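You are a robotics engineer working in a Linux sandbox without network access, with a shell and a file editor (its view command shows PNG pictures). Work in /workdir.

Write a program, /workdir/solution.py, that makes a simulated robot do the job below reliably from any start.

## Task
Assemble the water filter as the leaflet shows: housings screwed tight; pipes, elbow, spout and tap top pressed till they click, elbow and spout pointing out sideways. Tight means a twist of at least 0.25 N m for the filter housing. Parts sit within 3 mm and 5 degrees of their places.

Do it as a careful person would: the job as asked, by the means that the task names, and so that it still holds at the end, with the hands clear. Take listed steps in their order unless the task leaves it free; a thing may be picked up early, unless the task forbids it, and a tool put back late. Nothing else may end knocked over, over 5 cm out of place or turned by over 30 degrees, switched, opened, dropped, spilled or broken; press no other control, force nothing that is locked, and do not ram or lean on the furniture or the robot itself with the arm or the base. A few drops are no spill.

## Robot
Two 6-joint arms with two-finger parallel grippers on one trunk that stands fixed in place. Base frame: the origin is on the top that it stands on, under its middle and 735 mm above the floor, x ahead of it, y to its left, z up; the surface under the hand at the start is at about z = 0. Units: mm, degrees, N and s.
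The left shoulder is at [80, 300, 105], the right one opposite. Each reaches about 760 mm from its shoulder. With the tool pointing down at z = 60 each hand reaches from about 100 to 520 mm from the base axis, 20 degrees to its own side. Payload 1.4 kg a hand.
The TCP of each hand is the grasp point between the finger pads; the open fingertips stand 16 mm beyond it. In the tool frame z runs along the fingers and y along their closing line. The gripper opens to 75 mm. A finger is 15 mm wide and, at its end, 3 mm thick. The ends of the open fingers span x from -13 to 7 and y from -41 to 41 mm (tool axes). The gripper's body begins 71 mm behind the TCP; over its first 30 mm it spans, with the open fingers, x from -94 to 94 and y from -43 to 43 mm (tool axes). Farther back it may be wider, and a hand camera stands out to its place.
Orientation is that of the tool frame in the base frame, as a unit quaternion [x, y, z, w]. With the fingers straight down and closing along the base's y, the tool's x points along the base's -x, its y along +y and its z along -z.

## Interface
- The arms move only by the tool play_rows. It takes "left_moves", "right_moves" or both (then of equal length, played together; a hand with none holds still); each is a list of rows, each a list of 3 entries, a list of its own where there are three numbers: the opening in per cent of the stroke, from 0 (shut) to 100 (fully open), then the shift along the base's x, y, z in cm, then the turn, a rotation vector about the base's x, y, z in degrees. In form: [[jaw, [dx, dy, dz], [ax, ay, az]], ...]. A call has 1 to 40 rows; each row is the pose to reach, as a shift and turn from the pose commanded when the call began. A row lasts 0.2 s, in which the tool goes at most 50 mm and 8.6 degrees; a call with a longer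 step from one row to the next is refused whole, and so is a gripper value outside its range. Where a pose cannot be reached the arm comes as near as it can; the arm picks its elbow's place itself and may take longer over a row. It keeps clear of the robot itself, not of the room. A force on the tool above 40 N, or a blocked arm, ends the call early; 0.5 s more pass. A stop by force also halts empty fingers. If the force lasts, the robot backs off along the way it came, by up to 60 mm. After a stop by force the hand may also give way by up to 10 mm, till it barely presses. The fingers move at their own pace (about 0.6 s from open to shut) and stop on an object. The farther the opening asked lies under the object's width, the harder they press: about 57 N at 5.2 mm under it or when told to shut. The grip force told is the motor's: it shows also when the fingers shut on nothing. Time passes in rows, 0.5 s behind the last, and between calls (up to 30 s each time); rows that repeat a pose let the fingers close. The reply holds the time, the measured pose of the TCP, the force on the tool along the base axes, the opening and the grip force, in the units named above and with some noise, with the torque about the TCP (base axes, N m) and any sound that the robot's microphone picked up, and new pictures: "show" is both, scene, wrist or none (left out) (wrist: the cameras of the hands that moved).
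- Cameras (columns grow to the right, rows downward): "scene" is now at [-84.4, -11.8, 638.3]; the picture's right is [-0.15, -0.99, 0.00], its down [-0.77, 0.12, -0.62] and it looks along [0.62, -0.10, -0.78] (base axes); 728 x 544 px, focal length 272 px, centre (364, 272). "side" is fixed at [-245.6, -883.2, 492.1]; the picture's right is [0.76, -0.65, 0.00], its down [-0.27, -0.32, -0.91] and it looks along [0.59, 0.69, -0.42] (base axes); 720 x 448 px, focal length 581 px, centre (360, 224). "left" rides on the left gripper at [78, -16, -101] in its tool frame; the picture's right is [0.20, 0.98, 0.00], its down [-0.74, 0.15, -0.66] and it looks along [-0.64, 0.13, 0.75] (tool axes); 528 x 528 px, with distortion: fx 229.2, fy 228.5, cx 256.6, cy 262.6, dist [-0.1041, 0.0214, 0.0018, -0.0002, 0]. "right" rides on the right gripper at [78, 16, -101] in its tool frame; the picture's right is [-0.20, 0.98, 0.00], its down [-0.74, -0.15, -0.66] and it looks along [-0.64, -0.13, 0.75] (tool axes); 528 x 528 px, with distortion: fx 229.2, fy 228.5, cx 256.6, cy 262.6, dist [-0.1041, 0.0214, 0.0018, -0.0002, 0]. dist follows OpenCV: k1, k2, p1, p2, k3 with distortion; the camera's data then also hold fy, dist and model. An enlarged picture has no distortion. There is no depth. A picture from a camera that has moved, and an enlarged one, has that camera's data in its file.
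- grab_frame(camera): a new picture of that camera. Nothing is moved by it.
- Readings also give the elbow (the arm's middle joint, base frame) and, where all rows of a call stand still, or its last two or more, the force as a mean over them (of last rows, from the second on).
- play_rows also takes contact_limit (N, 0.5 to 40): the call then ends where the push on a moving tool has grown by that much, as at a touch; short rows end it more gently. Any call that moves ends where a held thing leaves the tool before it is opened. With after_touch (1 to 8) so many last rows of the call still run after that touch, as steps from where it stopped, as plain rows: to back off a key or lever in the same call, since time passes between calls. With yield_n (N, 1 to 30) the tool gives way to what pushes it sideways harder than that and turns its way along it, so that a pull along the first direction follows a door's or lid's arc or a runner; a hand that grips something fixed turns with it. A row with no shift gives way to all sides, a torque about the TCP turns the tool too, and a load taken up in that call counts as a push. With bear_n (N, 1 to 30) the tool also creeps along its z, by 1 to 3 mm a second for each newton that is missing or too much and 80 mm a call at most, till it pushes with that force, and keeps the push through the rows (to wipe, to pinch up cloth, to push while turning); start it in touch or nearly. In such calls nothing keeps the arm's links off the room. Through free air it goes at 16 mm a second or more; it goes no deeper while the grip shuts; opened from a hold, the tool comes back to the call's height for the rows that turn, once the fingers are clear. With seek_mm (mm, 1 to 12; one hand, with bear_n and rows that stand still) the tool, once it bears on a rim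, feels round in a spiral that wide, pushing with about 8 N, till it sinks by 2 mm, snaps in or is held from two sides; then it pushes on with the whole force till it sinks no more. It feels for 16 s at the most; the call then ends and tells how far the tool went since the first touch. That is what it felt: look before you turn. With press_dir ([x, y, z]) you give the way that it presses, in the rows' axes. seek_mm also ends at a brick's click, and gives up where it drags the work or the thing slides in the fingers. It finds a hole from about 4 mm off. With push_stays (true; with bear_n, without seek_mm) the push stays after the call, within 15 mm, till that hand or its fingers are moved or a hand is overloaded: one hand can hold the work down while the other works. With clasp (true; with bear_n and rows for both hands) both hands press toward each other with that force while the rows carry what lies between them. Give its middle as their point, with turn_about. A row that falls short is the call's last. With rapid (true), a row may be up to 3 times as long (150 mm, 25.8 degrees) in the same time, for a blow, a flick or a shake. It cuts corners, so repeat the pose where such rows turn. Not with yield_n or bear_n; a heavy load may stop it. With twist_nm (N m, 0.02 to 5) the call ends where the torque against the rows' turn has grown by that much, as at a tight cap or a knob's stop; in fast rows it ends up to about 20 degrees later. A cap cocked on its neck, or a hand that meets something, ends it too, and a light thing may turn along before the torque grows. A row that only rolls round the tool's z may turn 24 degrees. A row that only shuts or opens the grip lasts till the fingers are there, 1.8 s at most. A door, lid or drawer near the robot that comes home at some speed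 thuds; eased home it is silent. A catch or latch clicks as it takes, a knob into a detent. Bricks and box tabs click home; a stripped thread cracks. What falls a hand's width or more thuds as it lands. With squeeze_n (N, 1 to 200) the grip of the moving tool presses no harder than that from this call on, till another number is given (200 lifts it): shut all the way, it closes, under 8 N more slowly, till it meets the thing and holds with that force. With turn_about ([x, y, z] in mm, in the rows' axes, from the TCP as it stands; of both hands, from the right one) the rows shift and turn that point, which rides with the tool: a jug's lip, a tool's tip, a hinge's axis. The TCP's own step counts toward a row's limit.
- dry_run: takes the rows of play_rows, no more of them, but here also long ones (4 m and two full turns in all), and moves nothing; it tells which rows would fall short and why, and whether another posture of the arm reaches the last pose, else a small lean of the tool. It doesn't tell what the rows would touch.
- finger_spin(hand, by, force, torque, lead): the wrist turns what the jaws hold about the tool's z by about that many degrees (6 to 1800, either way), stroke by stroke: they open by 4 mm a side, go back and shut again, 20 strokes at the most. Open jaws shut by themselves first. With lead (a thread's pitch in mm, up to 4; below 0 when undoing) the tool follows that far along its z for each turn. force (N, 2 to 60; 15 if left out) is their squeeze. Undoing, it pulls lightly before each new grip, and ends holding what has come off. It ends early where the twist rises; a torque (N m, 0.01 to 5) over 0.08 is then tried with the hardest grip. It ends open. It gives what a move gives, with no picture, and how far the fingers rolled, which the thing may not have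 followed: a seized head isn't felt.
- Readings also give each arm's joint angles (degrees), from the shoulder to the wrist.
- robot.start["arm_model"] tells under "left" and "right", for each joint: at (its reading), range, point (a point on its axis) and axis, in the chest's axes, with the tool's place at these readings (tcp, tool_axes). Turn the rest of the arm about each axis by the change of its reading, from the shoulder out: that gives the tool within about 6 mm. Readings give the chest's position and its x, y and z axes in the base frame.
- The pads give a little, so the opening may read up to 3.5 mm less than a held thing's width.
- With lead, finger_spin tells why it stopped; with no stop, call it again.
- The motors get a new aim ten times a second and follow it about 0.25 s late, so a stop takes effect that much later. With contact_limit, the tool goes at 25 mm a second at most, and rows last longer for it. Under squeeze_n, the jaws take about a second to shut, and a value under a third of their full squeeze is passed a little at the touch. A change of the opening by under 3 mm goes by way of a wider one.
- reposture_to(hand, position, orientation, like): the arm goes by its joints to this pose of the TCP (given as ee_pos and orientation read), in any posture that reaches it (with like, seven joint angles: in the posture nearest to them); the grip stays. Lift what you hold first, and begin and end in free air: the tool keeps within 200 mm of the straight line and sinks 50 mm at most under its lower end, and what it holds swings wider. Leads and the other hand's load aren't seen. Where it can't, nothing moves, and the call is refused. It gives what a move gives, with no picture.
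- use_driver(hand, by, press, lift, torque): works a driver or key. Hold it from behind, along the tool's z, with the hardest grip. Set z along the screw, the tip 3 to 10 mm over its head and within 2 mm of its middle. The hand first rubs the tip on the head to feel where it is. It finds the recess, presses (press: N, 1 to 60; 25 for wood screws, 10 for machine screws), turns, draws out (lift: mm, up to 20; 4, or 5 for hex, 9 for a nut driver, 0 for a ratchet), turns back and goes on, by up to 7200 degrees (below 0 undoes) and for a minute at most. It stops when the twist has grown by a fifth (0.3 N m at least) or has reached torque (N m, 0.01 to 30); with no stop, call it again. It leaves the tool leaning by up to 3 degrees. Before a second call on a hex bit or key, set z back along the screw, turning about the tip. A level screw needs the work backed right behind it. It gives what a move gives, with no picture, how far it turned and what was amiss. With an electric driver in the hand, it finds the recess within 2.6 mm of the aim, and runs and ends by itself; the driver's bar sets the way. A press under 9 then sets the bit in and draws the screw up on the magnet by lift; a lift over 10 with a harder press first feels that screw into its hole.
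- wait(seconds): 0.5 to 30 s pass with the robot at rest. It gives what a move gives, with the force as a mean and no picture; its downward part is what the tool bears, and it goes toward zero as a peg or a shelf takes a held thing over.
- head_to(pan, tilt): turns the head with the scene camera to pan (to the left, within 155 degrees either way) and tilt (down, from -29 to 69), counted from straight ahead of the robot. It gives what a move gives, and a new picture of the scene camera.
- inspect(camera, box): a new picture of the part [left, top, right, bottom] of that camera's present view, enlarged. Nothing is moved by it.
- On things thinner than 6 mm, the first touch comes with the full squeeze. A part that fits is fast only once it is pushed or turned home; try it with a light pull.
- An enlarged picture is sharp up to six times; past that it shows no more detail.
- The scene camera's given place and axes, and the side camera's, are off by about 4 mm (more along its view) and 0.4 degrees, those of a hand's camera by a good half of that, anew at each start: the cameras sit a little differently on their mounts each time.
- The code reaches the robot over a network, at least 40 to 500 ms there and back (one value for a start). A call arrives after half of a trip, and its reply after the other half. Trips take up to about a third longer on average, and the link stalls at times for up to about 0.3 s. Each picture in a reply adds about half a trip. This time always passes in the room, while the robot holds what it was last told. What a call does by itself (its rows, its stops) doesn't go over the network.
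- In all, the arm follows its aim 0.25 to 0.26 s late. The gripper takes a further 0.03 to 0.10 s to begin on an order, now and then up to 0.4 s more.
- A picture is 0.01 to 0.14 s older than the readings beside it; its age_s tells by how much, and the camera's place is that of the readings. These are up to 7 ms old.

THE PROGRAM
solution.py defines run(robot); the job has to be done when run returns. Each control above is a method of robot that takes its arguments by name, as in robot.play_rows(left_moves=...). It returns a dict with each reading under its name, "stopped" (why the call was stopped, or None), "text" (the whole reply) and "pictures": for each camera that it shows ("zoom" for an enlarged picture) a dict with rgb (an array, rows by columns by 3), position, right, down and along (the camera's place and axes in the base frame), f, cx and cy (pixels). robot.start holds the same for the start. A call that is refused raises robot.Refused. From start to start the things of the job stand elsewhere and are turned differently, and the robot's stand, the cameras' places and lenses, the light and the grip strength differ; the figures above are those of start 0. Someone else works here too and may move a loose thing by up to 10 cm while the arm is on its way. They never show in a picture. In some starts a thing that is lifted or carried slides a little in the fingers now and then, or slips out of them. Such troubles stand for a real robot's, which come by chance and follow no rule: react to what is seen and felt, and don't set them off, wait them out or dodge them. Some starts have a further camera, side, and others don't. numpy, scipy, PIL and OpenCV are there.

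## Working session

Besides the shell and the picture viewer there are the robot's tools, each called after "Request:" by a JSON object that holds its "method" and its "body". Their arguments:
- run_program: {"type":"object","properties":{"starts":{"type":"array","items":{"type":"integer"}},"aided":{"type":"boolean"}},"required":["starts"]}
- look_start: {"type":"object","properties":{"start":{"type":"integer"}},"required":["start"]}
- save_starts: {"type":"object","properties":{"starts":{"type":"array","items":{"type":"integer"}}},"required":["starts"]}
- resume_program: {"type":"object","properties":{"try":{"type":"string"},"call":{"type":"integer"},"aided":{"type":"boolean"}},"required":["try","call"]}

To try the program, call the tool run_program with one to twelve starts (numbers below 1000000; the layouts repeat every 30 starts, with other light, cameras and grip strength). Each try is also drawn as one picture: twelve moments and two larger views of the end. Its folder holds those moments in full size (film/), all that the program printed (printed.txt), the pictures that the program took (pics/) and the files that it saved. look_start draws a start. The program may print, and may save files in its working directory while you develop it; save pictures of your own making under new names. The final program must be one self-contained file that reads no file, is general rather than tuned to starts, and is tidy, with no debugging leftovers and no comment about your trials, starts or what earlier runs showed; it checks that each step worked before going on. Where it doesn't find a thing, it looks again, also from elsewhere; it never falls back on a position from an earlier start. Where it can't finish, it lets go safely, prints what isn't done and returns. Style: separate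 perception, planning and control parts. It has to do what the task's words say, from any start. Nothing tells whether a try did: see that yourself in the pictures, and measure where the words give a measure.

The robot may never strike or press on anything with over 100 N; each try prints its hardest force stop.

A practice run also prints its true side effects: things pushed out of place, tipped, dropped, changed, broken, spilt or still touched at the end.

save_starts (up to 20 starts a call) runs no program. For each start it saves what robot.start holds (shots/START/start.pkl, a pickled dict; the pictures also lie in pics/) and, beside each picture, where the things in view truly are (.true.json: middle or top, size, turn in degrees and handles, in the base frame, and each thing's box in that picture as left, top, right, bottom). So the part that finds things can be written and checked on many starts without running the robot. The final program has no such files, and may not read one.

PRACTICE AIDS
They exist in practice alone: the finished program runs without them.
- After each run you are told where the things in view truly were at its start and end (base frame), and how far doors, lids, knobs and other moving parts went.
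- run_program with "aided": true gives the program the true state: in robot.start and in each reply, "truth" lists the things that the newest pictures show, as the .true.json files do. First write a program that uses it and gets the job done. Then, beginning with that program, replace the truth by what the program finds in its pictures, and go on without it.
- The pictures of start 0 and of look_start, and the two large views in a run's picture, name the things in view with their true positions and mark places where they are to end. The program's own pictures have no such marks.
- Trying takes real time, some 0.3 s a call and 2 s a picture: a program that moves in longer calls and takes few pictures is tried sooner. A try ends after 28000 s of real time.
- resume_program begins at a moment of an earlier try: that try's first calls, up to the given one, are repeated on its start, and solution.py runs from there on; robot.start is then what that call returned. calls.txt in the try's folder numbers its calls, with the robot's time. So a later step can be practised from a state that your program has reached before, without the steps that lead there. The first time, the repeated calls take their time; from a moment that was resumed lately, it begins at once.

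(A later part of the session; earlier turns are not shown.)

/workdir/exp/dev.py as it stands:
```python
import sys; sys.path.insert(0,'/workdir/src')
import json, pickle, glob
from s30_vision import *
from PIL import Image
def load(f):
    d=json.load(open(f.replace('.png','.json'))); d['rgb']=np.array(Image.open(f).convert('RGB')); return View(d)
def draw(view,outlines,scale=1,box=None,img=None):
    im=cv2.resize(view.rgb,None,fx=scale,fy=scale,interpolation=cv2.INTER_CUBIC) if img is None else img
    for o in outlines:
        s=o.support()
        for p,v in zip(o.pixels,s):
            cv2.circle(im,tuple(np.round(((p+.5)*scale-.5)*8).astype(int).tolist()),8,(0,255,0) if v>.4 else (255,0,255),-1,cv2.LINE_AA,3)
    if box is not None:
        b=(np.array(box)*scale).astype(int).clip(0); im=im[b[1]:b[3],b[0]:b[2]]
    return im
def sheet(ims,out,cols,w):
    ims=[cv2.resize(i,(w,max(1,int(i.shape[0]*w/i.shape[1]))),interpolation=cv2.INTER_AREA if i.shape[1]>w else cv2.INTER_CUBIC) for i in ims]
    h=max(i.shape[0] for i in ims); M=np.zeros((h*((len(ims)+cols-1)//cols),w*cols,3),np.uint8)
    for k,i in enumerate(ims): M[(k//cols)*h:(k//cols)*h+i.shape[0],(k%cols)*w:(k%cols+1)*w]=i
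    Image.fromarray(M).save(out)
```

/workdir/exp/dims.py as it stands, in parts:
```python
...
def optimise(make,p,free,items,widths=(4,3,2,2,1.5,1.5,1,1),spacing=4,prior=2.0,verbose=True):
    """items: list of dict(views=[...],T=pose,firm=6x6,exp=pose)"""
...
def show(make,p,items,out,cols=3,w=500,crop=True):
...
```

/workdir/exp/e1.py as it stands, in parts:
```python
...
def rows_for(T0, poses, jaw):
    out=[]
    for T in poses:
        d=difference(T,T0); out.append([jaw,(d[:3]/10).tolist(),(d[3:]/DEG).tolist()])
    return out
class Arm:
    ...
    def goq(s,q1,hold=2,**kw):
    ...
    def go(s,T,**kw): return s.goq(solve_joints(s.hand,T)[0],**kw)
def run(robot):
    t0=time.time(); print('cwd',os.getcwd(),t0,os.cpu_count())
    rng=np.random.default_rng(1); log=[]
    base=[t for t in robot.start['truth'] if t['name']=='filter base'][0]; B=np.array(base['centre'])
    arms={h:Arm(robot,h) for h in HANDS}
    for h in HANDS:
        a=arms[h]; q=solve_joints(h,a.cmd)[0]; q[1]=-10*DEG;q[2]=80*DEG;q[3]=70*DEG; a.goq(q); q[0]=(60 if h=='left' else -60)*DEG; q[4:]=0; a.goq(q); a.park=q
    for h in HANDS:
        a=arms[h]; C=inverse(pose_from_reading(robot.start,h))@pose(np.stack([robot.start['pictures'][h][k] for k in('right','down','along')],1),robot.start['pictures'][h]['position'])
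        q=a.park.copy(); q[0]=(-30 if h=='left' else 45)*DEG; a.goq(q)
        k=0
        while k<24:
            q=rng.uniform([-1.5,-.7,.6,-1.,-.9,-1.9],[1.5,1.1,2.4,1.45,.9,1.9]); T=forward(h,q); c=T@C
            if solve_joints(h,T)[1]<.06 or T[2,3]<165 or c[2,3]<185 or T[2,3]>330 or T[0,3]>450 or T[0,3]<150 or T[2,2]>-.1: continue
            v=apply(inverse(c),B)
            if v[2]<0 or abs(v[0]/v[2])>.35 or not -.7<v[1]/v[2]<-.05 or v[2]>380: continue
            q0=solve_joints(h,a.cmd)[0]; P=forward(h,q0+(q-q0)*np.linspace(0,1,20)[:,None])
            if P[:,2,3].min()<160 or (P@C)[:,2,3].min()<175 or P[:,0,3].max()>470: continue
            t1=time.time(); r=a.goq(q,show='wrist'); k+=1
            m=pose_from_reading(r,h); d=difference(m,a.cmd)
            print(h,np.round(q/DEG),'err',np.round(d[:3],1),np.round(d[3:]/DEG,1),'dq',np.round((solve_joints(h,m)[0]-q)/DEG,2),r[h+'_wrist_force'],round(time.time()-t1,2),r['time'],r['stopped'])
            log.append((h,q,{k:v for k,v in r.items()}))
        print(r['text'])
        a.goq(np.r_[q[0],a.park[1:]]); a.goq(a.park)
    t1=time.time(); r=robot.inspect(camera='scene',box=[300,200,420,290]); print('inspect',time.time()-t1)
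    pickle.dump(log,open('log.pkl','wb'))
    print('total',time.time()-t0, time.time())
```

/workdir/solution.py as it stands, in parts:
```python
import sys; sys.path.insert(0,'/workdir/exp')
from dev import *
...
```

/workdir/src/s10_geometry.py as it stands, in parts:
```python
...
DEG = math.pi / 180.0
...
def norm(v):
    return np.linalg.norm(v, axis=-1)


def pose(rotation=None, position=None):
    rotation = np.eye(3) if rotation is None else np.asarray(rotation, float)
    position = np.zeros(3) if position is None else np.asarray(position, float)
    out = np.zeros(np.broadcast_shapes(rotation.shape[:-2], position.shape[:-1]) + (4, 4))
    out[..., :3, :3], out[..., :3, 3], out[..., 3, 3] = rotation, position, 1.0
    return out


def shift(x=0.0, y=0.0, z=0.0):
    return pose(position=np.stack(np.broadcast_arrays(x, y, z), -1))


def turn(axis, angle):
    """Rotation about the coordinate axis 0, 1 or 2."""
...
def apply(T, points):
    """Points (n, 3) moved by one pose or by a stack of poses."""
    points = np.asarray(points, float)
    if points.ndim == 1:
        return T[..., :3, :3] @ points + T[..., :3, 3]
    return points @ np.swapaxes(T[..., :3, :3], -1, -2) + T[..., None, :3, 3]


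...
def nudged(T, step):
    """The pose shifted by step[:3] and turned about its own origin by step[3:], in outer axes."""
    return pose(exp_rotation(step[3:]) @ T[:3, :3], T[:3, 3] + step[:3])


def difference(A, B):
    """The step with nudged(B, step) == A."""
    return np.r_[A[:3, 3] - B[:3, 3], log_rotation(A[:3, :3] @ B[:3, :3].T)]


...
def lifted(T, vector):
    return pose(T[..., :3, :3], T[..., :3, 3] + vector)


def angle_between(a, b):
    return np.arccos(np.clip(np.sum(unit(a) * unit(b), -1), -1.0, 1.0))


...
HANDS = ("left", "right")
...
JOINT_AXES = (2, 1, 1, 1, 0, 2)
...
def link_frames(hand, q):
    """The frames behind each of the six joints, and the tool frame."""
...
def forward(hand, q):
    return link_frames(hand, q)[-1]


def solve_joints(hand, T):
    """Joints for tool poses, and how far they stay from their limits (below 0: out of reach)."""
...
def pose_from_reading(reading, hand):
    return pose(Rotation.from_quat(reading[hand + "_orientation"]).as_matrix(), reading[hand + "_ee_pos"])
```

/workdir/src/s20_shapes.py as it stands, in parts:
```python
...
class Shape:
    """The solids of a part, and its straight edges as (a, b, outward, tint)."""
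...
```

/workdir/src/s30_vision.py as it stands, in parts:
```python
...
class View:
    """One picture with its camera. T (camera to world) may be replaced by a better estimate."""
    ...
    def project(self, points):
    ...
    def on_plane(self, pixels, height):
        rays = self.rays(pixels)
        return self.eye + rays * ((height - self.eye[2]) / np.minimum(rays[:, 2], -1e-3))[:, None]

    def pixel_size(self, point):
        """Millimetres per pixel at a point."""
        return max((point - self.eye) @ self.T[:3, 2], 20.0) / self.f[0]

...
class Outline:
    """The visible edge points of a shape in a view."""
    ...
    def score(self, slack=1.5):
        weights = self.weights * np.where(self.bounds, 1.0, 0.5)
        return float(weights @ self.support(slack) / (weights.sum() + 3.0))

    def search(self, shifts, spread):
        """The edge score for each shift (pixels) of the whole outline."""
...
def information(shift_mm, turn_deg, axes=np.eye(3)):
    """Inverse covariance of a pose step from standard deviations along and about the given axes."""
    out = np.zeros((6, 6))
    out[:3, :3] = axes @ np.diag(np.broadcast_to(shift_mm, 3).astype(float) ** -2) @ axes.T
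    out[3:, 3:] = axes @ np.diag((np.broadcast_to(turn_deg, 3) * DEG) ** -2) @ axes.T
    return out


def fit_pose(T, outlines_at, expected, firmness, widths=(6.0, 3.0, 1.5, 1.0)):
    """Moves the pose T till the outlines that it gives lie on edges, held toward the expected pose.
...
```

```bash
cd /workdir; cat > exp/partfit.py <<'E'
from dims import *
import sys
def cart(p,t=ANY): return Shape([rod(0,p['L'],p['r'],t,bore=p['i'])])
def ring(p): return Shape([rod(0,p['L'],p['r'],RED,bore=p['i'])])
def guide(p): return Shape([rod(0,p['a'],p['pr'],NEUTRAL),rod(p['a'],p['b'],p['r'],NEUTRAL),rod(p['b'],p['L'],p['r'],NEUTRAL,p['r2'],rims=(0,1))])
def housing(p): return Shape([rod(0,p['a'],p['r'],BLUE,bore=p['i']),rod(p['a'],p['b'],p['g'],ANY,rims=(0,0),clear=True),rod(p['b'],p['c'],p['r1'],BLUE),rod(p['c'],p['L'],p['r1'],BLUE,p['r2'],rims=(0,1))])
def pipe(p):
    s=[rod((-14.5,0,p['h']),(14.5,0,p['h']),p['br'],BLUE,rims=(0,0))]
    for x in(-20,20): s+=[rod((x,0,0),(x,0,p['a']),p['pr'],BLUE,rims=(1,0)),rod((x,0,p['a']),(x,0,p['b']),p['r'],NEUTRAL,rims=(1,0)),rod((x,0,p['b']),(x,0,p['L']),p['r'],NEUTRAL,p['r2'],rims=(0,1))]
    return Shape(s)
def elbow(p): return Shape([rod(0,p['a'],p['pr'],GREEN,rims=(1,0)),rod(p['a'],p['b'],p['r'],GREEN,rims=(1,0)),rod(p['b'],p['L'],p['r'],GREEN,p['r2'],rims=(0,1)),rod((5,0,p['h']),(p['o'],0,p['h']),p['br'],GREEN,rims=(0,1))])
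def tap(p): return Shape([rod(0,p['b'],p['r'],BLUE),rod(p['b'],p['L'],p['r'],BLUE,p['r2'],rims=(0,1))])
def spout(p):
    s=[rod(0,p['a'],p['pr'],ANY,rims=(1,0)),rod(p['a'],p['b'],p['r'],ANY),rod(p['b'],p['c'],p['r'],ANY,p['r2'],rims=(0,1))]
    pts=[(0,0,p['c'])]+[(p['R']*(1-math.cos(t)),0,p['h']+p['Z']*math.sin(t)) for t in np.linspace(0,math.pi,9)]+[(p['ex'],0,p['ez'])]
    return Shape(s+[rod(a,b,p['t'],ANY,rims=(0,b is pts[-1])) for a,b in zip(pts,pts[1:])])
def holder(p): return Shape([rod(0,p['L'],p['r'],NEUTRAL,bore=p['i'],bores=(0,1))])
def find(v,sh,P,rots,rad=25):
    best=[]; size=v.pixel_size(P); st=max(2,int(1.2/size)); g=np.arange(-int(rad/size),int(rad/size),st); S=np.stack(np.meshgrid(g,g),-1).reshape(-1,2).astype(float)
    for R in rots:
        T=pose(R[:3,:3],P-R[:3,:3]@sh.middle); s=Outline(v,sh,T,spacing=9).search(S,st); k=s.argmax()
        best.append((s[k],lifted(T,v.T[:3,:2]@S[k]*size)))
    best.sort(key=lambda b:-b[0]); res=[]
    for s,T in best[:4]:
        T,_=fit_pose(T,lambda T:[Outline(v,sh,T)],T,information(10,8),(10,7,5,3,2)); res.append((Outline(v,sh,T).score(2),T))
    return max(res,key=lambda b:b[0])[1]
L1=pickle.load(open('runs/005_start1/log.pkl','rb')); L2=pickle.load(open('runs/005_start16/log.pkl','rb'))+pickle.load(open('runs/005_start19/log.pkl','rb'))
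up=[np.eye(4)]; yaws=lambda R,n=36:[turn(2,a)@R for a in np.arange(n)*2*math.pi/n]
lie=yaws(turn(0,90*DEG))+yaws(turn(0,-90*DEG))
S7=load('runs/003_start1/pics/007_zoom.png');S8=load('runs/003_start1/pics/008_zoom.png');S10=load('runs/003_start1/pics/010_zoom.png')
jobs=dict(
 cart=(cart,dict(L=100,r=18,i=6.5),'r i',[(L1[i],up) for i in(3,6,7,8)]),
 ring=(ring,dict(L=5,r=29.5,i=24.5),'L i',[(L1[i],up) for i in(19,20,25,26)]),
 trim=(cart,dict(L=12,r=20,i=10.7),'L i',[(L1[i],up) for i in(21,22)]+[(L2[i],up) for i in(15,16)]),
 guide=(guide,dict(a=11,b=21,L=23,r=16,r2=14,pr=5.5),'a b r2 pr',[(L2[i],up) for i in(0,1,13)]+[(L2[i],lie[:36]) for i in(4,5,12)]+[(L2[14],[turn(0,math.pi)])]),
 housing=(housing,dict(a=16,b=97,c=116,L=119,r=28,r1=28,r2=25,i=25,g=27.5),'a b c r r1 r2 i g',[(L1[i],up) for i in(10,11)]+[(L2[i],lie[:36]) for i in(6,7,8)]),
 pipe=(pipe,dict(a=12,b=33.5,L=35,r=6.5,r2=5,pr=3.75,h=27,br=5.5),'a b L r r2 pr h br',[(L1[12],yaws(turn(0,math.pi))),(L1[23],lie),(L2[17],lie)]+[(L2[i],yaws(np.eye(4))) for i in(9,10,11)]),
 elbow=(elbow,dict(a=12,b=33.5,L=35,r=7,r2=5.5,pr=3.75,h=27,br=5,o=27),'a b L r r2 pr h br o',[(L1[29],lie),((0,0,S7.on_plane([478,480],19)[0],S7),lie),((0,0,S10.on_plane([650,305],19)[0],S10),lie)]),
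 tap=(tap,dict(b=18,L=20,r=16,r2=14),'b L r r2',[(L1[i],up) for i in(32,33)]+[((0,0,S8.on_plane([425,133],22)[0],S8),up)]),
 hold=(holder,dict(L=12,r=9.5,i=4.5),'L r i',[((0,0,S8.on_plane(u,18)[0],S8),up) for u in([322,277],[402,293],[533,320])]),
 big=(holder,dict(L=28,r=17,i=12),'L r i',[((0,0,S8.on_plane([222,110],26)[0],S8),up)]),
)
if __name__=='__main__':
  ims=[]
  for name in sys.argv[1:]:
    make,p,free,src=jobs[name]; items=[]
    for l,rots in src:
        v=l[3] if isinstance(l[3],View) else View(l[3]); T=find(v,make(p),np.array(l[2],float),rots,6 if isinstance(l[3],View) else 30)
        items.append(dict(views=[v],T=T,exp=T,firm=information(.5,3) if isinstance(l[3],View) else information(8,6)))
        if isinstance(l[3],View): items[-1]['firm']=information((5,5,.3),5 if len(rots)>1 else .3)
    print(name); p=optimise(make,p,free.split(),items,(6,5,4,3,3,2,2,1.5,1.5)); ims+=show(make,p,items,None)[:4]
  sheet(ims,'v/a.png',8,200)
E
python3 exp/partfit.py cart ring trim guide housing pipe elbow tap hold big
```

```text
cart
{'L': 100, 'r': 18.22, 'i': 6.13}
[0.71, 0.88, 0.88, 0.86]
ring
{'L': 3.68, 'r': 29.5, 'i': 24.68}
[0.88, 0.83, 0.89, 0.89]
trim
{'L': 11.28, 'r': 20, 'i': 10.64}
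[0.74, 0.81, 0.68, 0.71]
guide
{'a': 9.34, 'b': 19.8, 'L': 23, 'r': 16, 'r2': 13.05, 'pr': 5.41}
[0.73, 0.69, 0.38, 0.61, 0.55, 0.68, 0.82]
housing
{'a': 16.05, 'b': 96.68, 'c': 116.07, 'L': 119, 'r': 27.5, 'r1': 27.32, 'r2': 24.44, 'i': 25.47, 'g': 27.18}
[0.45, 0.45, 0.6, 0.55, 0.48]
pipe
{'a': 13.22, 'b': 33.5, 'L': 34.31, 'r': 6.46, 'r2': 5.03, 'pr': 3.86, 'h': 26.33, 'br': 5.99}
[0.71, 0.51, 0.64, 0.57, 0.6, 0.66]
elbow
{'a': 13.2, 'b': 35.66, 'L': 36.33, 'r': 7.24, 'r2': 2.4, 'pr': 3.82, 'h': 28.21, 'br': 5.24, 'o': 26.19}
[0.72, 0.78, 0.73]
tap
{'b': 14.87, 'L': 18.71, 'r': 15.7, 'r2': 15.73}
[0.63, 0.61, 0.61]
hold
{'L': 12.05, 'r': 9.68, 'i': 4.57}
[0.75, 0.76, 0.66]
big
{'L': 30.87, 'r': 16.84, 'i': 12.48}
[0.85]
```

View /workdir/v/a.png

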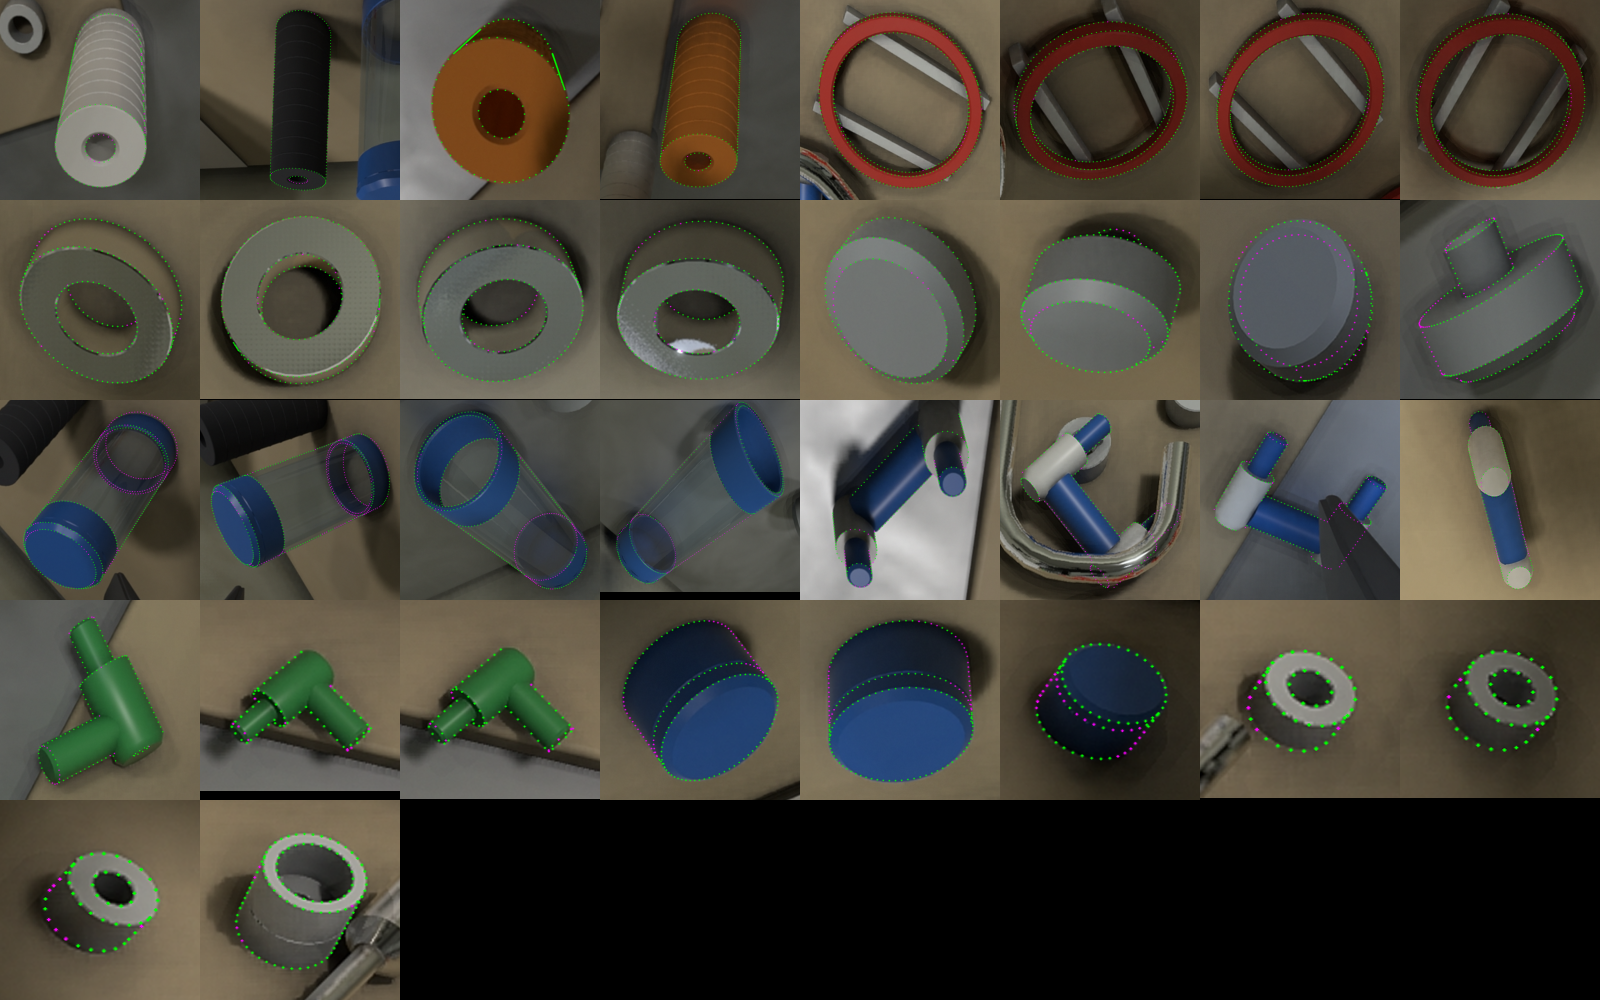

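```bash
cd /workdir
cat > exp/e3.py <<'E'
import sys; sys.path.insert(0,'/workdir/exp')
from dev import *
from e1 import Arm, rows_for
def run(robot):
    np.set_printoptions(suppress=True,linewidth=200)
    F=open('out.txt','w'); P=lambda *a:print(*a,file=F,flush=True)
    rng=np.random.default_rng(2); log=[]; keep=lambda r:{k:x for k,x in r.items() if k!='pictures'}
    arms={h:Arm(robot,h) for h in HANDS}; h='right'; a=arms[h]
    r=robot.grab_frame(camera='right'); P([(t['name'],t['centre'],t['size'],t['yaw'],t['tilt']) for t in r['truth'][-5:]])
    r=robot.inspect(camera='scene',box=[440,220,580,340]); P([(t['name'],t['centre'],t['size'],t['yaw'],t['tilt']) for t in r['truth'][-5:]])
    q=solve_joints(h,a.cmd)[0]; q[1]=-10*DEG;q[2]=80*DEG;q[3]=70*DEG; a.goq(q)
    S=View(robot.start['pictures']['scene'])
    for axis,sgn,jaw in ((1,1,100),(1,-1,100),(0,1,100),(0,-1,100),(0,1,0),(2,-1,100)):
        Q=rng.uniform([0,-.7,.4,-1.45,-1.2,-1.9],[1.2,.9,2.4,1.45,1.2,1.9],(300000,6)); Ts=forward(h,Q); c=apply(Ts,np.array([0,0,-40.]))
        ok=(solve_joints(h,Ts)[1]>.07)&(Ts[:,2,3]>230)&(Ts[:,0,3]<430)&(Ts[:,0,3]>150)&(Ts[:,1,3]>-200)&(Ts[:,1,3]<200)&(Ts[:,2,3]<480)&(apply(Ts,np.array([78,0,-101.]))[:,2]>200)
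        cost=angle_between(Ts[:,:3,axis]*sgn,S.eye-c)+~ok*9; i=cost.argmin()
        if cost[i]>.3: P('none',axis,sgn,cost[i]); continue
        a.jaw=jaw; r=a.goq(Q[i],hold=5); u=S.project(apply(a.cmd,[-20,0,-70])); w=130/S.pixel_size(c[i])
        z=robot.inspect(camera='scene',box=[int(u[0]-w*1.33),max(0,int(u[1]-w)),int(u[0]+w*1.33),int(u[1]+w)]); log.append(('g',z['pictures']['zoom'],keep(r),Q[i])); P(axis,sgn,cost[i]/DEG)
    down=turn(1,math.pi)
    a.jaw=100; a.goq(np.array([30,-10,90,70,0,0])*DEG)
    T=shift(240,-150,140)@turn(2,50*DEG)@down; a.go(T)
    for jaw in (100,60,25,0):
        a.jaw=jaw; r=a.go(T,hold=5); z=robot.inspect(camera='right',box=[150,150,380,380]); log.append(('f',z['pictures']['zoom'],keep(r),None))
    # fine positioning
    qm=lambda:solve_joints(h,pose_from_reading(a.r,h))[0]
    W=np.array([.45,.6,.65,.55,.55,.55])*DEG
    for trial in range(5):
        goal=nudged(T,rng.normal(size=6)*[8,8,8,.03,.03,.03]); qg=solve_joints(h,goal)[0]; out=[]; qc=qg.copy(); s=np.zeros(6)
        for it in range(4):
            e=qg-qm(); s1=np.where(abs(e)>.05*DEG,np.sign(e),s)
            qc=qg+W*s1 if it==0 else qc+e*(abs(e)>.05*DEG)+W*(s1-s); s=s1
            a.goq(qc,hold=1); d=difference(pose_from_reading(a.r,h),goal); out.append(round(norm(d[:3]),1)); P('  ',((qm()-qg)/DEG).round(2),((qc-qm())/DEG).round(2),a.r['time'])
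        m=qm(); a.r=robot.wait(seconds=3); P('inverse',out,'creep',((qm()-m)/DEG).round(2))
    for trial in range(4):
        goal=nudged(T,rng.normal(size=6)*[8,8,8,.03,.03,.03]); qg=solve_joints(h,goal)[0]
        ps=[forward(h,qg+np.array([1,1,-1,1,1,1])*W*k) for k in (0,2.2,2.2,-1.7,-1.7,1.3,1.3,-1,-1,.6,-.3,0)]
        a.r=robot.play_rows(right_moves=rows_for(a.cmd,ps,0)); a.cmd=ps[-1]; P('dither',((qm()-qg)/DEG).round(2),difference(pose_from_reading(a.r,h),goal)[:3].round(1),a.r['right_wrist_force'])
    # pressing on the table
    for tilt in (0,30):
        x=(150,-130) if tilt==0 else (175,-80)
        T=shift(*x,60)@turn(2,60*DEG)@turn(1,-tilt*DEG)@down; a.go(lifted(T,[0,0,80])); a.go(T)
        for z in (30,20,15,10,5,0,-8,-16,-24,20):
            T=T.copy(); T[2,3]=z; r=a.go(T,hold=3); d=difference(pose_from_reading(r,h),T)
            P(tilt,z,np.round(r['right_ee_pos'],1),(d[3:]/DEG).round(1),((solve_joints(h,T)[0]-qm())/DEG).round(2),r.get('right_mean force'),r['right_ft_torque'],r['stopped']); log.append(('p',None,keep(r),solve_joints(h,T)[0]))
            if r['stopped']: break
        T[2,3]=40; a.go(T)
        r=robot.play_rows(right_moves=[[0,[0,0,-.5*k],[0,0,0]] for k in range(1,11)],contact_limit=4); P([l for l in r['text'].split('\n') if not l.startswith(('left','chest','head'))], r['stopped'], [k for k in r if not k.startswith('left')])
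        r=robot.play_rows(right_moves=[[0,[0,0,0],[0,0,0]]]*10,bear_n=15,press_dir=[0,0,-1]); P([l for l in r['text'].split('\n') if not l.startswith(('left','chest','head'))], r['stopped'])
        r=robot.play_rows(right_moves=[[0,[0,0,0],[0,0,0]]]*3); P(r['right_ee_pos'],r['right_wrist_force'],r['time'])
        r=robot.play_rows(right_moves=[[0,[0,0,4],[0,0,0]]]*2); P(r['right_ee_pos'],r['right_orientation'],r['right_wrist_force'],r['time'])
        T[2,3]=60; r=robot.reposture_to(hand=h,position=T[:3,3].tolist(),orientation=Rotation.from_matrix(T[:3,:3]).as_quat().tolist()); a.cmd=T; a.r=r; P('reposture',difference(pose_from_reading(r,h),T).round(2),r['time']); a.go(lifted(T,[0,0,80]))
    pickle.dump(log,open('log.pkl','wb'))
E
cp exp/e3.py solution.py; python3 - <<'E'
import sys; sys.path.insert(0,'exp')
from dev import *
np.set_printoptions(suppress=True,precision=2)
X=[];Y=[]
for run in('004_start1','004_start8'):
  for h,q,r in pickle.load(open(f'runs/{run}/log.pkl','rb')):
    qm=solve_joints(h,pose_from_reading(r,h))[0]; F=link_frames(h,qm); f=np.array(r[h+'_mean force']); m=np.array(r[h+'_ft_torque'])
    X.append(q-qm); Y.append([F[j][:3,JOINT_AXES[j]]@(m+np.cross(F[-1][:3,3]-F[j][:3,3],f)/1000) for j in range(6)])
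X=np.array(X);Y=np.array(Y); print([np.polyfit(X[:,j],Y[:,j],1) for j in range(6)],[np.corrcoef(X[:,j],Y[:,j])[0,1].round(2) for j in range(6)], np.percentile(abs(X),70,axis=0)/DEG)
import json
print([t for t in json.load(open('shots/15/pics/000_scene.true.json'))['things'] if 'elbow' in t['name']])
E
```

```text
[array([-24.95,  -0.09]), array([28.12,  0.13]), array([-98.22,   0.24]), array([22.26,  0.21]), array([ 6.13, -0.03]), array([-5.97,  0.03])] [np.float64(-0.34), np.float64(0.39), np.float64(-0.72), np.float64(0.22), np.float64(0.3), np.float64(-0.3)] [0.44 0.56 0.7  0.58 0.68 0.59]
[{'name': 'green inlet elbow', 'centre': [487.0, -403.0, 19.0], 'size': [34.0, 15.0, 38.0], 'yaw': -125.0, 'tilt': 90, 'foot_top_z': [10.0, 28.0], 'box': [537, 241, 554, 252]}]
```

Request:
{"method": "run_program", "body": {"starts": [1], "aided": true}}

```text
start 1: the program crashed; ended at 37 s after 13 calls; force stops 0; side effects: none; picture: runs/006_start1/film.png
truly, at the start (base frame, mm): filter base middle [350.0, 102.0, 43.0], turned -90.0 degrees; red seal ring middle [270.0, -123.0, 23.0], turned -90.0 degrees; white sediment cartridge middle [231.0, 523.0, 62.0], turned 135.0 degrees; grey top guide middle [222.0, 321.0, 24.0], turned 90.0 degrees; red seal ring middle [270.0, -208.0, 23.0], turned -90.0 degrees; black carbon cartridge middle [524.0, 209.0, 62.0], turned -4.0 degrees; grey top guide middle [176.0, 217.0, 12.0], turned 104.0 degrees; red seal ring middle [270.0, -293.0, 23.0], turned -90.0 degrees; orange resin cartridge middle [196.0, 439.0, 50.0], turned -143.0 degrees; grey top guide middle [397.0, 493.0, 24.0], turned 118.0 degrees; chrome trim ring middle [481.0, 28.0, 18.0], turned 151.0 degrees; filter housing middle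 [407.0, 591.0, 60.0], turned 45.0 degrees; filter housing middle [505.0, 515.0, 72.0], turned -100.0 degrees; filter housing middle [513.0, 278.0, 72.0], turned -77.0 degrees; blue link pipe middle [191.0, 171.0, 18.0], turned -131.0 degrees; blue link pipe middle [332.0, -150.0, 24.0], turned 17.0 degrees
truly, at the end (base frame, mm): filter base middle [350.0, 102.0, 43.0], turned -90.0 degrees; red seal ring middle [270.0, -123.0, 23.0], turned -90.0 degrees; white sediment cartridge middle [231.0, 523.0, 62.0], turned 135.0 degrees; grey top guide middle [222.0, 321.0, 24.0], turned 90.0 degrees; red seal ring middle [270.0, -208.0, 23.0], turned -90.0 degrees; black carbon cartridge middle [524.0, 209.0, 62.0], turned -4.0 degrees; grey top guide middle [176.0, 217.0, 12.0], turned 104.0 degrees; red seal ring middle [270.0, -293.0, 23.0], turned -90.0 degrees; orange resin cartridge middle [196.0, 439.0, 50.0], turned -143.0 degrees; grey top guide middle [397.0, 493.0, 24.0], turned 118.0 degrees; chrome trim ring middle [481.0, 28.0, 18.0], turned 151.0 degrees; filter housing middle [407.0, 591.0, 60.0], turned 45.0 degrees; filter housing middle [505.0, 515.0, 72.0], turned -100.0 degrees; filter housing middle [513.0, 278.0, 72.0], turned -77.0 degrees; blue link pipe middle [191.0, 171.0, 18.0], turned -131.0 degrees; blue link pipe middle [332.0, -150.0, 24.0], turned 17.0 degrees
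Traceback (most recent call last):
  File "solution.py", line 19, in run
    z=robot.inspect(camera='scene',box=[int(u[0]-w*1.33),max(0,int(u[1]-w)),int(u[0]+w*1.33),int(u[1]+w)]); log.append(('g',z['pictures']['zoom'],keep(r),Q[i])); P(axis,sgn,cost[i]/DEG)
Refused: 759 is not a number from 0 to 728
```

```bash
cd /workdir; cat runs/006_start1/out.txt
```

```text
[('filter housing', [407.0, 591.0, 60.0], [56.0, 56.0, 119.0], 45.0, 0), ('filter housing', [505.0, 515.0, 72.0], [56.0, 56.0, 119.0], -100.0, 0), ('filter housing', [513.0, 278.0, 72.0], [56.0, 56.0, 119.0], -77.0, 0), ('blue link pipe', [191.0, 171.0, 18.0], [53.0, 13.0, 35.0], -131.0, 180), ('blue link pipe', [332.0, -150.0, 24.0], [53.0, 13.0, 35.0], 17.0, 90)]
[('filter housing', [407.0, 591.0, 60.0], [56.0, 56.0, 119.0], 45.0, 0), ('filter housing', [505.0, 515.0, 72.0], [56.0, 56.0, 119.0], -100.0, 0), ('filter housing', [513.0, 278.0, 72.0], [56.0, 56.0, 119.0], -77.0, 0), ('blue link pipe', [191.0, 171.0, 18.0], [53.0, 13.0, 35.0], -131.0, 180), ('blue link pipe', [332.0, -150.0, 24.0], [53.0, 13.0, 35.0], 17.0, 90)]
1 1 0.2846882620464994
1 -1 14.841450880986464
0 1 0.3510843851308004
0 -1 0.4279712396733292
```

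```bash
cd /workdir; python3 - <<'E'
s=open('exp/e3.py').read()
s=s.replace("w=130/S.pixel_size(c[i])","w=min(200,130/S.pixel_size(c[i])); u=u.clip([w*1.33+1,w+1],[727-w*1.33,543-w])")
s='\n'.join(l for l in s.split('\n') if "r['truth']" not in l)
open('exp/e3.py','w').write(s); open('solution.py','w').write(s)
E
```

```text
(no output)
```

Request:
{"method": "run_program", "body": {"starts": [1]}}

```text
start 1: the program ran to its end; ended at 156 s after 87 calls; force stops 1, the hardest at 45 N; side effects: none; picture: runs/007_start1/film.png
truly, at the start (base frame, mm): filter base middle [350.0, 102.0, 43.0], turned -90.0 degrees; red seal ring middle [270.0, -123.0, 23.0], turned -90.0 degrees; white sediment cartridge middle [231.0, 523.0, 62.0], turned 135.0 degrees; grey top guide middle [222.0, 321.0, 24.0], turned 90.0 degrees; red seal ring middle [270.0, -208.0, 23.0], turned -90.0 degrees; black carbon cartridge middle [524.0, 209.0, 62.0], turned -4.0 degrees; grey top guide middle [176.0, 217.0, 12.0], turned 104.0 degrees; red seal ring middle [270.0, -293.0, 23.0], turned -90.0 degrees; orange resin cartridge middle [196.0, 439.0, 50.0], turned -143.0 degrees; grey top guide middle [397.0, 493.0, 24.0], turned 118.0 degrees; chrome trim ring middle [481.0, 28.0, 18.0], turned 151.0 degrees; filter housing middle [407.0, 591.0, 60.0], turned 45.0 degrees; filter housing middle [505.0, 515.0, 72.0], turned -100.0 degrees; filter housing middle [513.0, 278.0, 72.0], turned -77.0 degrees; blue link pipe middle [191.0, 171.0, 18.0], turned -131.0 degrees; blue link pipe middle [332.0, -150.0, 24.0], turned 17.0 degrees
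truly, at the end (base frame, mm): filter base middle [350.0, 102.0, 43.0], turned -90.0 degrees; red seal ring middle [270.0, -123.0, 23.0], turned -90.0 degrees; white sediment cartridge middle [231.0, 523.0, 62.0], turned 135.0 degrees; grey top guide middle [222.0, 321.0, 24.0], turned 90.0 degrees; red seal ring middle [270.0, -208.0, 23.0], turned -90.0 degrees; black carbon cartridge middle [524.0, 209.0, 62.0], turned -4.0 degrees; grey top guide middle [176.0, 217.0, 12.0], turned 104.0 degrees; red seal ring middle [270.0, -293.0, 23.0], turned -90.0 degrees; orange resin cartridge middle [196.0, 439.0, 50.0], turned -143.0 degrees; grey top guide middle [397.0, 493.0, 24.0], turned 118.0 degrees; chrome trim ring middle [481.0, 28.0, 18.0], turned 151.0 degrees; filter housing middle [407.0, 591.0, 60.0], turned 45.0 degrees; filter housing middle [505.0, 515.0, 72.0], turned -100.0 degrees; filter housing middle [513.0, 278.0, 72.0], turned -77.0 degrees; blue link pipe middle [191.0, 171.0, 18.0], turned -131.0 degrees; blue link pipe middle [332.0, -150.0, 24.0], turned 17.0 degrees
```

```bash
cd /workdir; cat runs/007_start1/out.txt
```

```text
1 1 0.2846882620464994
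1 -1 14.841450880986464
0 1 0.3510843851308004
0 -1 0.4279712396733292
0 1 0.11620735061218539
2 -1 0.7394996160142967
   [-0.22 -0.01 -0.06  0.49 -0.12 -0.29] [ 0.67 -0.59  0.71  0.06  0.67  0.84] 59.3
   [ 0.29 -0.07  0.01 -0.23  0.26  0.32] [ 0.38 -0.53  0.7  -0.8   0.41  0.52] 60.2
   [-0.53  0.13  0.24  0.09 -0.38 -0.34] [ 0.01  0.54  0.47  0.21 -0.31 -0.24] 61.2
   [ 0.21  0.02 -0.65 -0.29  0.22  0.23] [ 0.69 -0.68 -0.17 -0.6   0.57  0.62] 62.2
inverse [np.float64(2.1), np.float64(1.2), np.float64(2.2), np.float64(4.4)] creep [ 0.03  0.03 -0.08  0.05  0.    0.03]
   [-0.39  0.19  0.14 -0.13 -0.51 -0.46] [-0.06  0.41 -0.79  0.68 -0.04 -0.09] 66.8
   [ 0.2   0.07 -0.21  0.17  0.5   0.39] [ 0.64 -0.86 -0.58  0.51  0.56  0.62] 67.7
   [-0.08 -0.12 -0.16 -0.15 -0.21 -0.41] [-0.18 -0.74  0.88 -0.44 -0.33 -0.07] 68.7
   [0.3  0.16 0.08 0.62 0.48 0.35] [0.42 0.3  0.8  0.04 0.28 0.68] 69.7
inverse [np.float64(1.5), np.float64(0.8), np.float64(1.5), np.float64(2.8)] creep [ 0.03 -0.04  0.09 -0.05 -0.    0.03]
   [-0.3   0.17 -0.19 -0.16 -0.06 -0.05] [-0.15 -0.77  0.84 -0.39 -0.49  0.6 ] 74.2
   [ 0.18  0.06 -0.04  0.88  0.33  0.07] [ 0.57 -0.83  0.88 -0.17  0.27  0.48] 75.2
   [-0.3  -0.1   0.11 -0.94 -0.56 -0.67] [-0.03 -0.73  0.72 -0.33 -0.27  0.05] 76.2
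   [ 0.27  0.17 -0.24  0.61  0.32  0.37] [ 0.59  0.29 -0.33  0.16  0.51  0.77] 77.2
inverse [np.float64(1.9), np.float64(3.5), np.float64(3.6), np.float64(1.7)] creep [ 0.03  0.04 -0.07  0.02 -0.   -0.07]
   [ 0.03  0.18 -0.4   0.28 -0.04  0.14] [ 0.42 -0.78 -0.25  0.27  0.59  0.41] 81.8
   [ 0.1   0.03  0.15 -0.56  0.1  -0.47] [ 0.35 -0.81  0.9  -0.27  0.45 -0.22] 82.7
   [-0.3  -0.33  0.26  0.02 -0.37  0.53] [-0.24 -0.45 -0.66  0.8  -0.28  0.36] 83.7
   [ 0.58  0.24  0.18  0.13  0.64 -0.34] [ 0.08  0.51 -0.84  0.69  0.18 -0.4 ] 84.7
inverse [np.float64(1.2), np.float64(2.1), np.float64(1.5), np.float64(1.6)] creep [ 0.03  0.03 -0.05  0.02  0.    0.03]
   [-0.36 -0.19  0.26 -0.45  0.13 -0.22] [-0.09  0.79 -0.91 -0.1   0.42  0.77] 89.2
   [ 0.33  0.22 -0.07  0.59 -0.23  0.13] [ 0.49  0.57 -0.84  0.4  -0.45  0.63] 90.2
   [-0.53  0.06  0.16 -0.46  0.21 -0.48] [ 0.12 -0.69  0.3  -0.23  0.44  0.02] 91.2
   [ 0.72 -0.68  0.01  0.46 -0.28  0.76] [ 0.3  -0.01 -1.01  0.41 -0.38  0.35] 92.2
inverse [np.float64(2.3), np.float64(3.0), np.float64(3.7), np.float64(5.8)] creep [ 0.04  0.01 -0.06  0.05 -0.    0.04]
dither [ 0.02 -0.42  0.49 -0.11  0.1  -0.05] [-1.1 -1.4 -0.3] [-1.4, -0.8, -2.0]
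dither [ 0.03  0.49 -0.38  0.21 -0.02 -0.08] [ 0.6  0.7 -0.3] [-0.2, -1.5, -1.5]
dither [-0.03  0.21  0.06 -0.04 -0.05 -0.06] [ 0.  0. -1.] [1.5, 1.6, 0.0]
dither [ 0.07  0.04 -0.06  0.04 -0.13 -0.31] [-0.2  0.4  0.1] [-0.4, -0.5, 0.0]
0 30 [ 150.3 -128.6   31.9] [ 0.4 -0.4  0. ] [-0.24  0.42  0.18 -0.05 -0.21 -0.24] [0.25, 0.75, 2.07] [-0.06, 0.0, 0.02] None
0 20 [ 150.9 -128.7   21.5] [ 0.3 -0.5 -0.1] [-0.15  0.3   0.18  0.   -0.3  -0.25] [-0.39, 0.36, 1.95] [-0.12, -0.04, -0.01] None
0 15 [ 150.8 -128.7   18. ] [ 0.3 -0.5 -0.1] [-0.17  0.48  0.39 -0.39 -0.3  -0.27] [-1.34, 0.29, 4.99] [0.03, -0.13, -0.02] None
0 10 [ 150.8 -128.6   17.8] [ 0.3 -0.5 -0.1] [-0.18  1.01  1.11 -1.64 -0.3  -0.28] [-1.26, 0.86, 9.3] [-0.07, -0.06, -0.05] None
0 5 [ 150.7 -128.5   17.5] [ 0.3 -0.5 -0.1] [-0.22  1.57  1.78 -2.87 -0.3  -0.31] [-0.7, 0.65, 13.08] [-0.06, -0.11, -0.04] None
0 0 [ 150.6 -128.7   17.3] [ 0.3 -0.3 -0.1] [-0.1   2.19  2.42 -4.16 -0.14 -0.2 ] [-1.54, 2.06, 18.04] [-0.09, -0.1, -0.04] None
0 -8 [ 150.5 -128.5   16.9] [ 0.3 -0.3 -0.1] [-0.15  3.19  3.44 -6.18 -0.15 -0.25] [-1.03, 0.39, 24.39] [-0.09, -0.1, -0.03] None
0 -16 [ 149.  -130.8   13.8] [-0.4  0.  -0.1] [-0.22  3.76  4.05 -8.19 -0.17 -0.32] [-1.57, 1.14, 29.92] [-0.04, -0.13, -0.01] None
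0 -24 [ 148.9 -130.8   13.3] [-0.5  0.1 -0.1] [ -0.2    4.84   4.99 -10.31  -0.11  -0.3 ] [-2.72, -0.04, 38.14] [0.01, -0.18, 0.0] None
0 20 [ 150.8 -130.    18.5] [ 0.4  0.1 -0.1] [ 0.35  0.04 -0.36  0.6   0.23  0.25] [-0.57, 2.04, 0.17] [0.03, -0.1, -0.06] None
['time: 127.5', 'right_ee_pos: [149.7, -129.6, 18.8]', 'right_orientation: [-0.501, 0.866, 0.001, -0.002]', 'right_wrist_force: [0.0, -2.3, -1.1]', 'right_ft_torque: [-0.04, 0.02, 0.07]', 'right_width: 0.2', 'right_grip_force: 42.0', 'right_joint angles: [61.7, -2.2, 0.0, 131.7, 50.6, 89.8, 1.6]', 'right_elbow: [64.7, -292.3, 368.5]', "right joints allow a turn about the tool's z of: [120.0, -130.0]", "stopped in row 7 (right hand): the force on the tool changed by as much as was asked; the commanded pose now lies on the row's line, as far along as the tool got"] stopped in row 7 (right hand): the force on the tool changed by as much as was asked; the commanded pose now lies on the row's line, as far along as the tool got ['stopped', 'text', 'time', 'right_ee_pos', 'right_orientation', 'right_wrist_force', 'right_ft_torque', 'right_width', 'right_grip_force', 'right_joint angles', 'right_elbow', "right joints allow a turn about the tool's z of", 'chest position', 'chest axes', 'head pan, tilt', 'stopped in row 7 (right hand)', 'pictures']
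['time: 130.1', 'right_ee_pos: [150.5, -127.4, 17.4]', 'right_orientation: [-0.501, 0.866, 0.004, 0.003]', 'right_wrist_force: [2.0, 1.2, 17.1]', 'right_mean force: [0.88, 1.14, 14.26]', 'right_ft_torque: [-0.03, 0.0, 0.02]', 'right_width: 0.2', 'right_grip_force: 42.2', 'right_joint angles: [61.8, -2.1, 0.0, 131.9, 49.7, 89.8, 1.7]', 'right_elbow: [64.7, -292.3, 368.5]', "right joints allow a turn about the tool's z of: [120.0, -130.0]"] None
[150.5, -127.4, 17.4] [1.1, 0.6, 17.5] 131.3
[146.6, -135.4, 37.0] [-0.501, 0.866, -0.004, -0.011] [0.5, -0.2, -1.9] 132.2
reposture [-0.8  -1.7  -3.9  -0.01  0.01  0.  ] 133.1
30 30 [176.9 -76.1  34.3] [ 0.4 -0.  -0.1] [ 0.09 -0.4   1.19 -0.46  0.14 -0.07] [-0.3, 0.94, 2.24] [-0.01, 0.01, -0.03] None
30 20 [176.  -77.8  25.2] [ 0.2  0.  -0.2] [ 0.05  0.15  1.13 -1.09  0.06 -0.19] [-0.56, 0.25, 2.39] [-0.04, 0.04, -0.03] None
30 15 [175.9 -77.7  24.8] [ 0.4  0.  -0.2] [ 0.04  0.87  1.77 -2.3   0.09 -0.21] [-1.56, -1.62, 10.14] [-0.23, 0.09, -0.05] None
30 10 [175.9 -77.7  24.6] [ 0.4 -0.1 -0.2] [-0.01  1.62  2.48 -3.66  0.01 -0.24] [-2.65, -1.75, 14.92] [-0.31, 0.09, -0.08] None
30 5 [175.6 -77.8  24.1] [ 0.4 -0.1 -0.2] [-0.07  2.36  3.16 -5.08 -0.02 -0.29] [-3.64, -5.41, 21.09] [-0.38, 0.17, -0.08] None
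30 0 [175.3 -78.6  21.8] [ 0.4  0.  -0.2] [ 0.01  3.01  3.49 -6.16  0.08 -0.24] [-5.81, -7.54, 27.25] [-0.49, 0.15, -0.08] None
30 -8 [173.  -79.3  24.8] [ 0.5  0.5 -0.1] [-0.08  5.08  5.04 -9.88  0.49 -0.44] [-7.9, -11.92, 38.95] [-0.19, 0.05, 0.0] stopped in row 3 (right hand): the force on the tool passed its limit at 45 N (the readings are from after the stop); the commanded pose is now the measured one
['time: 149.5', 'right_ee_pos: [173.6, -79.1, 62.8]', 'right_orientation: [-0.483, 0.837, 0.132, 0.221]', 'right_wrist_force: [1.0, -1.5, -1.8]', 'right_ft_torque: [0.03, 0.04, 0.05]', 'right_width: 0.2', 'right_grip_force: 0.0', 'right_joint angles: [63.0, -21.9, 0.0, 138.6, 33.5, 91.2, 2.8]', 'right_elbow: [26.7, -370.9, 350.0]', "right joints allow a turn about the tool's z of: [120.0, -130.0]", 'stops so far: 1, the hardest at 45 N', "stopped in row 3 (right hand): the force on the tool changed by as much as was asked; the commanded pose now lies on the row's line, as far along as the tool got"] stopped in row 3 (right hand): the force on the tool changed by as much as was asked; the commanded pose now lies on the row's line, as far along as the tool got ['stopped', 'text', 'time', 'right_ee_pos', 'right_orientation', 'right_wrist_force', 'right_ft_torque', 'right_width', 'right_grip_force', 'right_joint angles', 'right_elbow', "right joints allow a turn about the tool's z of", 'chest position', 'chest axes', 'head pan, tilt', 'stops so far', 'stopped in row 3 (right hand)', 'pictures']
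['time: 152.1', 'right_ee_pos: [174.8, -76.4, 24.4]', 'right_orientation: [-0.48, 0.836, 0.135, 0.227]', 'right_wrist_force: [-2.3, -4.3, 18.0]', 'right_mean force: [-0.4, -1.44, 7.7]', 'right_ft_torque: [-0.23, 0.14, -0.03]', 'right_width: 0.2', 'right_grip_force: 0.1', 'right_joint angles: [63.2, -18.5, 0.0, 146.0, 21.9, 91.3, 3.1]', 'right_elbow: [34.4, -356.7, 354.1]', "right joints allow a turn about the tool's z of: [120.0, -130.0]", 'stops so far: 1, the hardest at 45 N'] None
[174.8, -76.4, 24.4] [-3.5, -4.6, 19.2] 153.3
[171.0, -83.6, 41.4] [-0.483, 0.839, 0.127, 0.215] [1.6, -0.8, -3.9] 154.2
reposture [-2.3  -1.1  -4.3  -0.01  0.01 -0.  ] 155.1
```

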